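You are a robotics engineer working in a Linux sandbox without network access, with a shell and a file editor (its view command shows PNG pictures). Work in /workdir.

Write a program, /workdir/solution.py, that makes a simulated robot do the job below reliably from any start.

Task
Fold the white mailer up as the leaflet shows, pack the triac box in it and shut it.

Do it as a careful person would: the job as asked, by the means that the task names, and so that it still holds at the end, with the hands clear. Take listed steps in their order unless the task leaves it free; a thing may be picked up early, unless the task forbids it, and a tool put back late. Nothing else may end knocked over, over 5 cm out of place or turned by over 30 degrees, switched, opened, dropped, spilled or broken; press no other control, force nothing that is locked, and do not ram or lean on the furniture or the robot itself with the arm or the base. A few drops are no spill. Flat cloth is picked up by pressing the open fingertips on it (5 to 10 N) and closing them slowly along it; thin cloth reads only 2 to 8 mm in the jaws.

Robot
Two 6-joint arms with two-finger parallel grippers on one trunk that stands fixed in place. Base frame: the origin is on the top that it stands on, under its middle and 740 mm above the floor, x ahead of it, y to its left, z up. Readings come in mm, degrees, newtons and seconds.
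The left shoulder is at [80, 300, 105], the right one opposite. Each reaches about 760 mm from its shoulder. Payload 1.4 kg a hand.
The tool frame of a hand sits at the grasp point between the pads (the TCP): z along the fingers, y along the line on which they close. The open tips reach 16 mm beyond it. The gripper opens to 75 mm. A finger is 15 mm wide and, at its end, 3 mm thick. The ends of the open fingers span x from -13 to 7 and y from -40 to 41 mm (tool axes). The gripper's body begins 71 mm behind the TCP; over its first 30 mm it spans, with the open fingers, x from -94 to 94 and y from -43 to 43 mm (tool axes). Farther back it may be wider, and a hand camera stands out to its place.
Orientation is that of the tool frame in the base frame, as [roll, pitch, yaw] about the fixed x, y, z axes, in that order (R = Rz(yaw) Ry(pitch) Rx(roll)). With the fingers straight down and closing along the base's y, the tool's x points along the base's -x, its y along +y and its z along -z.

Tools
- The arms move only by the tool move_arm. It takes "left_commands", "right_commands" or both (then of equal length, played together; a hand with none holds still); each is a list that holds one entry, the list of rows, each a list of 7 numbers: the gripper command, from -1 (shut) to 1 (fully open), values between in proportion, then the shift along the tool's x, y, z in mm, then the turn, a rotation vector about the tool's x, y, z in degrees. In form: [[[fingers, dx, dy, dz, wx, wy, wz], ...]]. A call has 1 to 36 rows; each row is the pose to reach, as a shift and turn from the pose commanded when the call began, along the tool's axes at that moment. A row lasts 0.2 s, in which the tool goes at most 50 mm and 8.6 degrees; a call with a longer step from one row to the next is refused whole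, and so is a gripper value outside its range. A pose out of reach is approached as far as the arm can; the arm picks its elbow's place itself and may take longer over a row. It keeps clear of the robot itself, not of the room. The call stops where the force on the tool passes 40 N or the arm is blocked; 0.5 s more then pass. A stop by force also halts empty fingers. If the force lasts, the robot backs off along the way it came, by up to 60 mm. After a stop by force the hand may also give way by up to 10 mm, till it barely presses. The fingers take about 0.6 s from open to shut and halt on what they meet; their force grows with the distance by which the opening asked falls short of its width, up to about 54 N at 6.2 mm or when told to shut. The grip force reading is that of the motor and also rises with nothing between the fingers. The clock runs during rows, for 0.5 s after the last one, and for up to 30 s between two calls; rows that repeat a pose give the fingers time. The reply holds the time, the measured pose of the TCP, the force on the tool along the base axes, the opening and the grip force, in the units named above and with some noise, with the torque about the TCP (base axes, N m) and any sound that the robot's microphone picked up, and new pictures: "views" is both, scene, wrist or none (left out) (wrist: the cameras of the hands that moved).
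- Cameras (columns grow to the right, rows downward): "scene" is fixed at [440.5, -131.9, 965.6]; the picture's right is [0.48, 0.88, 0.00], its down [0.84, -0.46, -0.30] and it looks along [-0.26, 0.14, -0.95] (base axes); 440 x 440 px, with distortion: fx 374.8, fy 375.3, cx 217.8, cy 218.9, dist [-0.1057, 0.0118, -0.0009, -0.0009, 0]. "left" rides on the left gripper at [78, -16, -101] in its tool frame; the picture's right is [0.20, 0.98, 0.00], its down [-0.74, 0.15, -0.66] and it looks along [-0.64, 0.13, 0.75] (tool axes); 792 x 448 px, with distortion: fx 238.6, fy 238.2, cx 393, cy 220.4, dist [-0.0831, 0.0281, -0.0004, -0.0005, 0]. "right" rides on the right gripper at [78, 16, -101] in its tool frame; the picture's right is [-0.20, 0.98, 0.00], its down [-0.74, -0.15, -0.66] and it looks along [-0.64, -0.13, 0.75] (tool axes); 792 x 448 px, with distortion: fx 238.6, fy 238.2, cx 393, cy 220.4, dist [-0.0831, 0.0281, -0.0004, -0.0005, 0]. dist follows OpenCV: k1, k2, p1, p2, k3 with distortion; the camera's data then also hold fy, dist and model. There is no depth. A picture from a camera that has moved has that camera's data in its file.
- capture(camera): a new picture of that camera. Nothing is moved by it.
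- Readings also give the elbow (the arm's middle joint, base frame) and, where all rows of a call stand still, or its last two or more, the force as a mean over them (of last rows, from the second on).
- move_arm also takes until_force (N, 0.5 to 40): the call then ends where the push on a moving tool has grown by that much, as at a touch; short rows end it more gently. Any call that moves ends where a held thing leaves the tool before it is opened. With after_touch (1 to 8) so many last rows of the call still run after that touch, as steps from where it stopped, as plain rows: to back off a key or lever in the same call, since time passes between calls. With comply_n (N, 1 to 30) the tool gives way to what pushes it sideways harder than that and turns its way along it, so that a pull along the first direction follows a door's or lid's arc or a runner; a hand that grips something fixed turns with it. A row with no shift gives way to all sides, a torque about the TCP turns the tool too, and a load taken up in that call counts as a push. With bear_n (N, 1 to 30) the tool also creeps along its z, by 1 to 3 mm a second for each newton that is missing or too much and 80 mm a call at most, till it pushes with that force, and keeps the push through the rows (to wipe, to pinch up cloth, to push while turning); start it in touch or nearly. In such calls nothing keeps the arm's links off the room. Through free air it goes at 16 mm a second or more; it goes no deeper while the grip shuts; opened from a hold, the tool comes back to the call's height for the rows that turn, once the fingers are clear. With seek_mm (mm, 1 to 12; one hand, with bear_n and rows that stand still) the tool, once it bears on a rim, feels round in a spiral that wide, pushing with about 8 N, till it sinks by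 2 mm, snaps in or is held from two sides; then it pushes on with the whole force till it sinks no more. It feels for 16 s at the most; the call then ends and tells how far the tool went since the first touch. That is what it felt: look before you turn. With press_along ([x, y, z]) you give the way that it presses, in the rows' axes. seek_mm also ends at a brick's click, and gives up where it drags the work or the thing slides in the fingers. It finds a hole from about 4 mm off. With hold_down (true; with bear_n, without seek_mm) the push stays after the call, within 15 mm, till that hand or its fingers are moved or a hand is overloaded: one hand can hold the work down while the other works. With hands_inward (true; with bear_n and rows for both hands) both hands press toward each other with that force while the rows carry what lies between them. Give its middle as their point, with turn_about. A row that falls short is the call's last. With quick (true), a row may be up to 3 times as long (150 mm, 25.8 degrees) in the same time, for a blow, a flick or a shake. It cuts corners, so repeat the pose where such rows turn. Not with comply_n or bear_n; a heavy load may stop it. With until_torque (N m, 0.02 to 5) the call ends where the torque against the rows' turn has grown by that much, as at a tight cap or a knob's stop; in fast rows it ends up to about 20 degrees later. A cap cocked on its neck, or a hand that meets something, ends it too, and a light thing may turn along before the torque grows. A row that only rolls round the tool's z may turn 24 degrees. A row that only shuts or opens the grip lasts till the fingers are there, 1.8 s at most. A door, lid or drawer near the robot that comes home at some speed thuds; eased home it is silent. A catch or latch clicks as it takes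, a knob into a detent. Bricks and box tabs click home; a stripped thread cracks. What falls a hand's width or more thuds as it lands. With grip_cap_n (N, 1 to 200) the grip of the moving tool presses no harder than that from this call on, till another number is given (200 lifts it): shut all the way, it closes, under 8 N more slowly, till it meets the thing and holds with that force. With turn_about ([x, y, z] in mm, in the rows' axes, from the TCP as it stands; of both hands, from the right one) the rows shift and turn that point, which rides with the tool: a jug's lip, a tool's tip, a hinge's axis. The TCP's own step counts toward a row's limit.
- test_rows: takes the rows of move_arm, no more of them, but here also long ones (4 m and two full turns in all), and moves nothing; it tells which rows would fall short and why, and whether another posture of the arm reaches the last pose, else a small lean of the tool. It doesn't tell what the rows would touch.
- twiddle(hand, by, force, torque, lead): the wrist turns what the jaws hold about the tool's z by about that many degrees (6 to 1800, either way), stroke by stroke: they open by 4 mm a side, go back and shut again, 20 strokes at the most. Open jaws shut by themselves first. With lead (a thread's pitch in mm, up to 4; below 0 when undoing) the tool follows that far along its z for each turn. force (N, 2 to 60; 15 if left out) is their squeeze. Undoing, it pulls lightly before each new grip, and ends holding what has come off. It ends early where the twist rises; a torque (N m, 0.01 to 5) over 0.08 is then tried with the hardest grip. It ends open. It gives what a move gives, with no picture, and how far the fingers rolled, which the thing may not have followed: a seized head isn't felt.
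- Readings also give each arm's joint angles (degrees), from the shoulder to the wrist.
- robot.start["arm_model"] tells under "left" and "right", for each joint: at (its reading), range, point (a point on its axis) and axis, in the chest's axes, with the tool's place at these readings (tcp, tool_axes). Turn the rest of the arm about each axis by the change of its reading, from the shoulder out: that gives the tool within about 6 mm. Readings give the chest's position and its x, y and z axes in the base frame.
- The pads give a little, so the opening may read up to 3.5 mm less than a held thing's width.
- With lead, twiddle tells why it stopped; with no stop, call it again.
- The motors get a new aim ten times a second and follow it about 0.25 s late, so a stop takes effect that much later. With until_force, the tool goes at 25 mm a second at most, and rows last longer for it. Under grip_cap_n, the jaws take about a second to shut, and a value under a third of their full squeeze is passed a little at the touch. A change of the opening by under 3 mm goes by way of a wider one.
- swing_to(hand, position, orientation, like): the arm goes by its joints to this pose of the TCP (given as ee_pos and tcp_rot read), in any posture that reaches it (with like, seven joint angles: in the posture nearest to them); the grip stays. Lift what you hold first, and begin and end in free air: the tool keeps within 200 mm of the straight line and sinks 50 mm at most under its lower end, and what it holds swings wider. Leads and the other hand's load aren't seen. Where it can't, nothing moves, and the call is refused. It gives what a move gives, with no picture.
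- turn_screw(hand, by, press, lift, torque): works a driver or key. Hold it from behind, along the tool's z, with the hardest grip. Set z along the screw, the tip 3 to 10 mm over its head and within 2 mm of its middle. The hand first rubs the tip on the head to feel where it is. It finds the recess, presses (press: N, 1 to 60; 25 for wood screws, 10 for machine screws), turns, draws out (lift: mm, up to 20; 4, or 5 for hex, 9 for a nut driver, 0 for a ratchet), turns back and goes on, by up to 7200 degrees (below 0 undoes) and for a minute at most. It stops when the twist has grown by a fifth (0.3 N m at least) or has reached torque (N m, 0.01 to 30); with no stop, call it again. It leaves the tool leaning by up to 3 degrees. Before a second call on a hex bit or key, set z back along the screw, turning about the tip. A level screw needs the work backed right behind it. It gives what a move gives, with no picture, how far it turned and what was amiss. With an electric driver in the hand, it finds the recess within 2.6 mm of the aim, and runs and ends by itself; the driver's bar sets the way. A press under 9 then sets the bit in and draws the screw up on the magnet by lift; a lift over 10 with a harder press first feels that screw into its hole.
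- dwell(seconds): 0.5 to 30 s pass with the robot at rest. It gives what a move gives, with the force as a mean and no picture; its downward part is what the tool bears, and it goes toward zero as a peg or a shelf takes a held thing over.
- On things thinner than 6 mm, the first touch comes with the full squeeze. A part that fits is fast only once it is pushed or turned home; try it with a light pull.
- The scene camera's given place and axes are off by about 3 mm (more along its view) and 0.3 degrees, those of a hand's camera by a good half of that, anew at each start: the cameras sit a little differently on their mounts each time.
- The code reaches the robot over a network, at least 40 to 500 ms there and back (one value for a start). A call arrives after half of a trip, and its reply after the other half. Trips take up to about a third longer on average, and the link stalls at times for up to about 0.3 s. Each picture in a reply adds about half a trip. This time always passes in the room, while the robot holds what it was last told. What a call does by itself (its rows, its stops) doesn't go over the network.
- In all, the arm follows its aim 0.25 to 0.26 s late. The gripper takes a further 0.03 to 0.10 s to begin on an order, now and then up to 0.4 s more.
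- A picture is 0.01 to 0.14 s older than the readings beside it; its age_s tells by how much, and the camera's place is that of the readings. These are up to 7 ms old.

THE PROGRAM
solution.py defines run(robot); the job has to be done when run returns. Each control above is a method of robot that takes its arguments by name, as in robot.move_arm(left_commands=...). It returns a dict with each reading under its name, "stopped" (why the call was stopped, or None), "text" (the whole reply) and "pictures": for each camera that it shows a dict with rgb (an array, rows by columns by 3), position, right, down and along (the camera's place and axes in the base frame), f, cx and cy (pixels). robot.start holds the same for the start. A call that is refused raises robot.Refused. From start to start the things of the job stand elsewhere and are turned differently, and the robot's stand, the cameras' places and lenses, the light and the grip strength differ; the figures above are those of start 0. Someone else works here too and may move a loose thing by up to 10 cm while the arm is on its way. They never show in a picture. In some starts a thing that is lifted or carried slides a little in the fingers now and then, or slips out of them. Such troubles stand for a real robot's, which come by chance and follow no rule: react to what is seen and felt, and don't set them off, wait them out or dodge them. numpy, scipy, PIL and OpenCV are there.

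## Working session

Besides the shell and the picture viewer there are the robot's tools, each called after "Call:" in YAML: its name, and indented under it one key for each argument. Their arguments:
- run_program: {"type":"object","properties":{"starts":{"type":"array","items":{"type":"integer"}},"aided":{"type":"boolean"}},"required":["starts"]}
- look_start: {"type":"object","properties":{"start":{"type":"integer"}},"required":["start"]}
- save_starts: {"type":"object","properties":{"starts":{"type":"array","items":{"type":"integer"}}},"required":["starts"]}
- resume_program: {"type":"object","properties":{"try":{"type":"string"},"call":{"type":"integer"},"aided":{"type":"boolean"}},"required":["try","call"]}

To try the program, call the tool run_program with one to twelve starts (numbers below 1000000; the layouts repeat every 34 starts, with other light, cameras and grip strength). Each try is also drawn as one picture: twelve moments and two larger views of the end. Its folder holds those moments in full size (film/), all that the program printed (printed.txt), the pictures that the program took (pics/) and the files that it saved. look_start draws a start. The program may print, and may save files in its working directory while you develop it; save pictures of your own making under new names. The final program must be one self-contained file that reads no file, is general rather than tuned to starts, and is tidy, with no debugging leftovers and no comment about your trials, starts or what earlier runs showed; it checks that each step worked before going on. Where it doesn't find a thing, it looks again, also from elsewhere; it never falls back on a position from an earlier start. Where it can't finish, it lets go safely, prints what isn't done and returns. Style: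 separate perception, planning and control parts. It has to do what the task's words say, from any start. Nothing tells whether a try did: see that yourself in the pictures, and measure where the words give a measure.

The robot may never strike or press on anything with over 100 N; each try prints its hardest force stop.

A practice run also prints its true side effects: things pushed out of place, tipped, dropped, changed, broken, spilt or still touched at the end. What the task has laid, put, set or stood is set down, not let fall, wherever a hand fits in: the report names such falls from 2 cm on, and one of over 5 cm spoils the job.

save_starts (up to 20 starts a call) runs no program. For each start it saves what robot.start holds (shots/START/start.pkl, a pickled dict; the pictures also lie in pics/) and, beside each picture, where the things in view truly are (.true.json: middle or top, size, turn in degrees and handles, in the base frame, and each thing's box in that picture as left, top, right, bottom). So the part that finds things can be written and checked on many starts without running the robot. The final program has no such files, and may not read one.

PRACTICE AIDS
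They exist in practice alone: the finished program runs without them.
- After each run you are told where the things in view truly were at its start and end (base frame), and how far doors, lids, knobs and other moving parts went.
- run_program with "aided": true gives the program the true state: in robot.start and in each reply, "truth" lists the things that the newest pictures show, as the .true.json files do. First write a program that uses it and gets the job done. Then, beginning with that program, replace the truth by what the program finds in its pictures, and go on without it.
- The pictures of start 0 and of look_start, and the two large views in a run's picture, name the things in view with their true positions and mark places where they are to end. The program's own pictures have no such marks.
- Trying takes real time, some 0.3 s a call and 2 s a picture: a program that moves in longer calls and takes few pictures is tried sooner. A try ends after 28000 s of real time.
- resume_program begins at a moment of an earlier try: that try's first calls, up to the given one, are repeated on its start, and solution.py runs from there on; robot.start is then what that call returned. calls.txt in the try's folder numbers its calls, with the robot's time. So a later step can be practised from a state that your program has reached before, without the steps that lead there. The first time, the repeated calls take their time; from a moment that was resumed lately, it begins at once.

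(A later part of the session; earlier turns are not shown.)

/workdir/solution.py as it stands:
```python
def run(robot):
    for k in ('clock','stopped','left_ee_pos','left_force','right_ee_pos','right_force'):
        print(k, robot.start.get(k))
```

```bash
cd /workdir; cp bak/solution_070.py solution.py; grep -n "    def attempt" -A42 src/p5_job.py; sed -n '397,412p' src/p5_job.py
```

```text
42:    def attempt(self, name, step):
43-        for number in range(self.TRIES):
44-            try:
45-                if number:
46-                    self.tracker.loosen(15, 6, 6)
47-                    self.survey()
48-                step()
49-                return True
50-            except (Setback, self.arms.robot.Refused) as trouble:
51-                print(f"Setback at '{name}': {trouble}")
52-                self.let_go()
53-        return False
54-
55-    # ---- Moving and looking
56-
57-    def frame(self):
58-        x, y, yaw = self.tracker.place()
59-        return on_table(x, y, yaw + self.quarter)
60-
61-    def angle(self, name, side=RIGHT):
62-        return self.tracker.angles()[own(side, name)]
63-
64-    def angles(self, side):
65-        return {name: self.angle(name, side) for name in list(RIGHT_HALF)[1:]}
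66-
67-    def expect(self, side, name, angle, spread):
68-        self.tracker.expect_fold(own(side, name), angle, spread)
69-
70-    def measure(self, side, name):
71-        """The angle of a fold; unless it is known, this hand looks at it from one place after another."""
72-        name = own(side, name)
73-        if self.tracker.spreads()[name] > 2:
74-            seen = False
75-            for _ in self.tour(side, self.tracker.landmarks(name), 4):
76-                seen |= self.look(side)
77-                if self.tracker.spreads()[name] < 2:
78-                    break
79-            if not seen:
80-                raise Setback("the mailer is not where it should be")
81-        return self.tracker.angles()[name]
82-
83-    def check(self, side, name, low, high):
84-        angle = self.measure(side, name)
            else:
                self.approach(RIGHT, Key(across(62), (170, 0, 30), width=0))
            self.go(RIGHT, Key(across(62), (105, 0, 26)))
            self.push_wall_over(BACK_WALL)
            self.go(LEFT, Key(holding, (30, 0, 6)), Key(holding, (30, 0, 12)))
            self.go(LEFT, Key(holding, (120, 0, 25)), Key(across(35), (170, 20, 50)), step=30)
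            self.crease_wall(BACK_WALL, extra)
            self.go(RIGHT, Key(across(57), (140, 0, 50)), Key(across(50), (190, 0, 70)))
        self.check(LEFT, "back", 78, 100)
        self.rest(LEFT)

    def get_under_front_wall(self):
        height = -18 if self.edge < np.inf else 4
        self.go(LEFT, *(Key(across(55), (x, FRONT_WALL.y, height)) for x in (120, 90)), step=12, hold=1)

    def tip_onto_fingers(self):
```

```bash
cd /workdir; cmp solution.py runs/070_start227/solution.py && echo "identical to the tested file"; wc -l solution.py; grep -nE "open\(|pickle|harness|truth|imwrite|/workdir|TODO|debug" solution.py; grep -n "print(" solution.py; python -c "import solution; print(solution.run)"; cat runs/070_*/printed.txt | sort | uniq -c | cut -c1-150
```

```text
identical to the tested file
2212 solution.py
1444:                print("Not done:", "; ".join(name for name, _ in steps[number:]))
1446:        print("The mailer is folded, packed and shut.")
1457:                print(f"Setback at '{name}': {trouble}")
1571:                print(f"The {HAND[side]} hand could not be drawn back: {trouble}")
<function run at 0x7fea2d4c4400>
      1 Setback at 'raise the back wall': stopped in row 3 (left hand): the force on the tool passed its limit at 40 N (the readings are from after th
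      1 Setback at 'raise the back wall': the mailer is not where it should be
     12 The mailer is folded, packed and shut.
```

View /workdir/runs/070_start227/film.png

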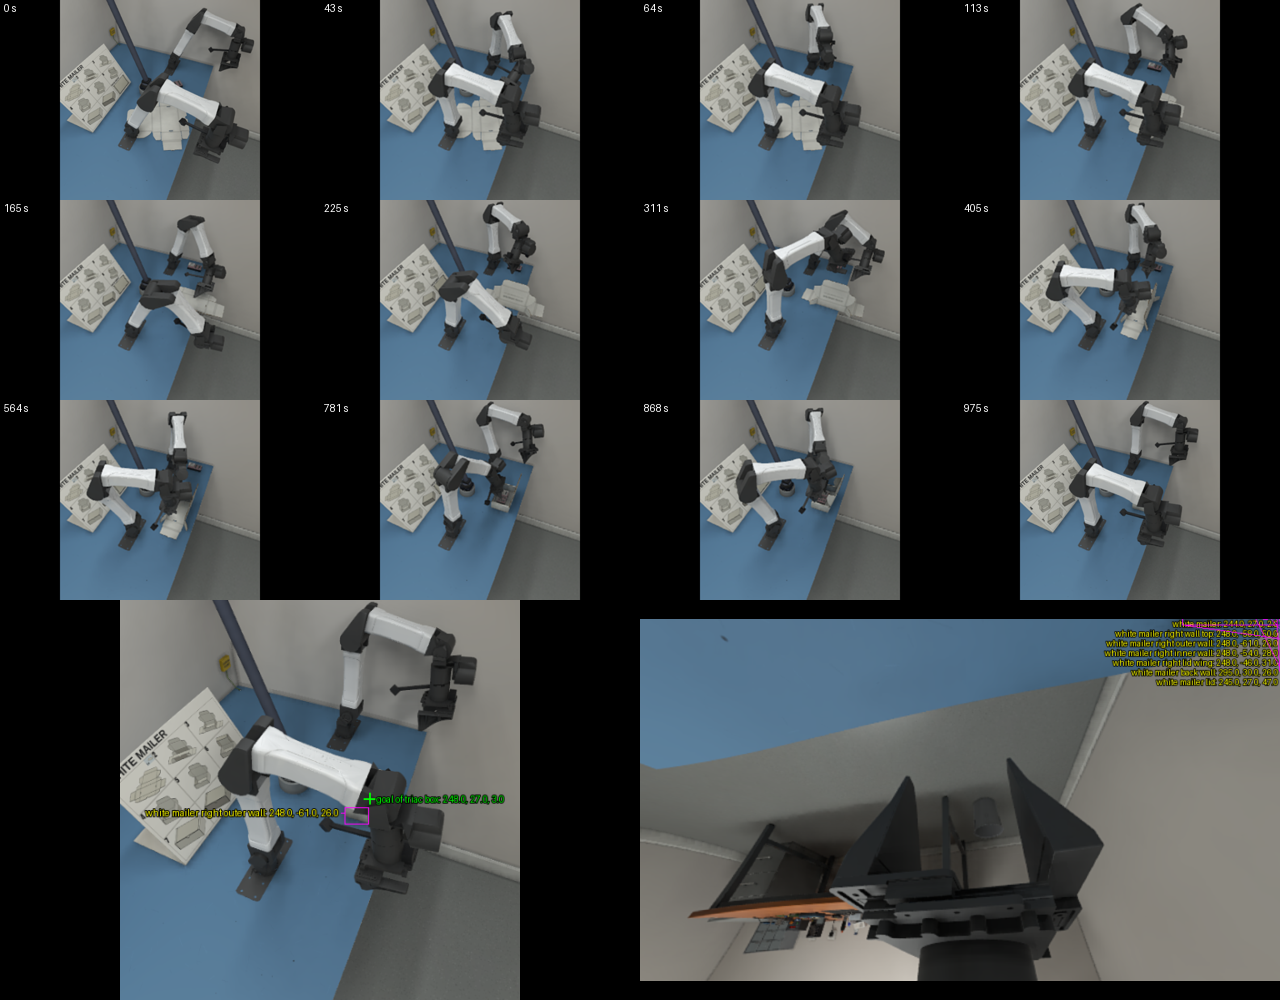

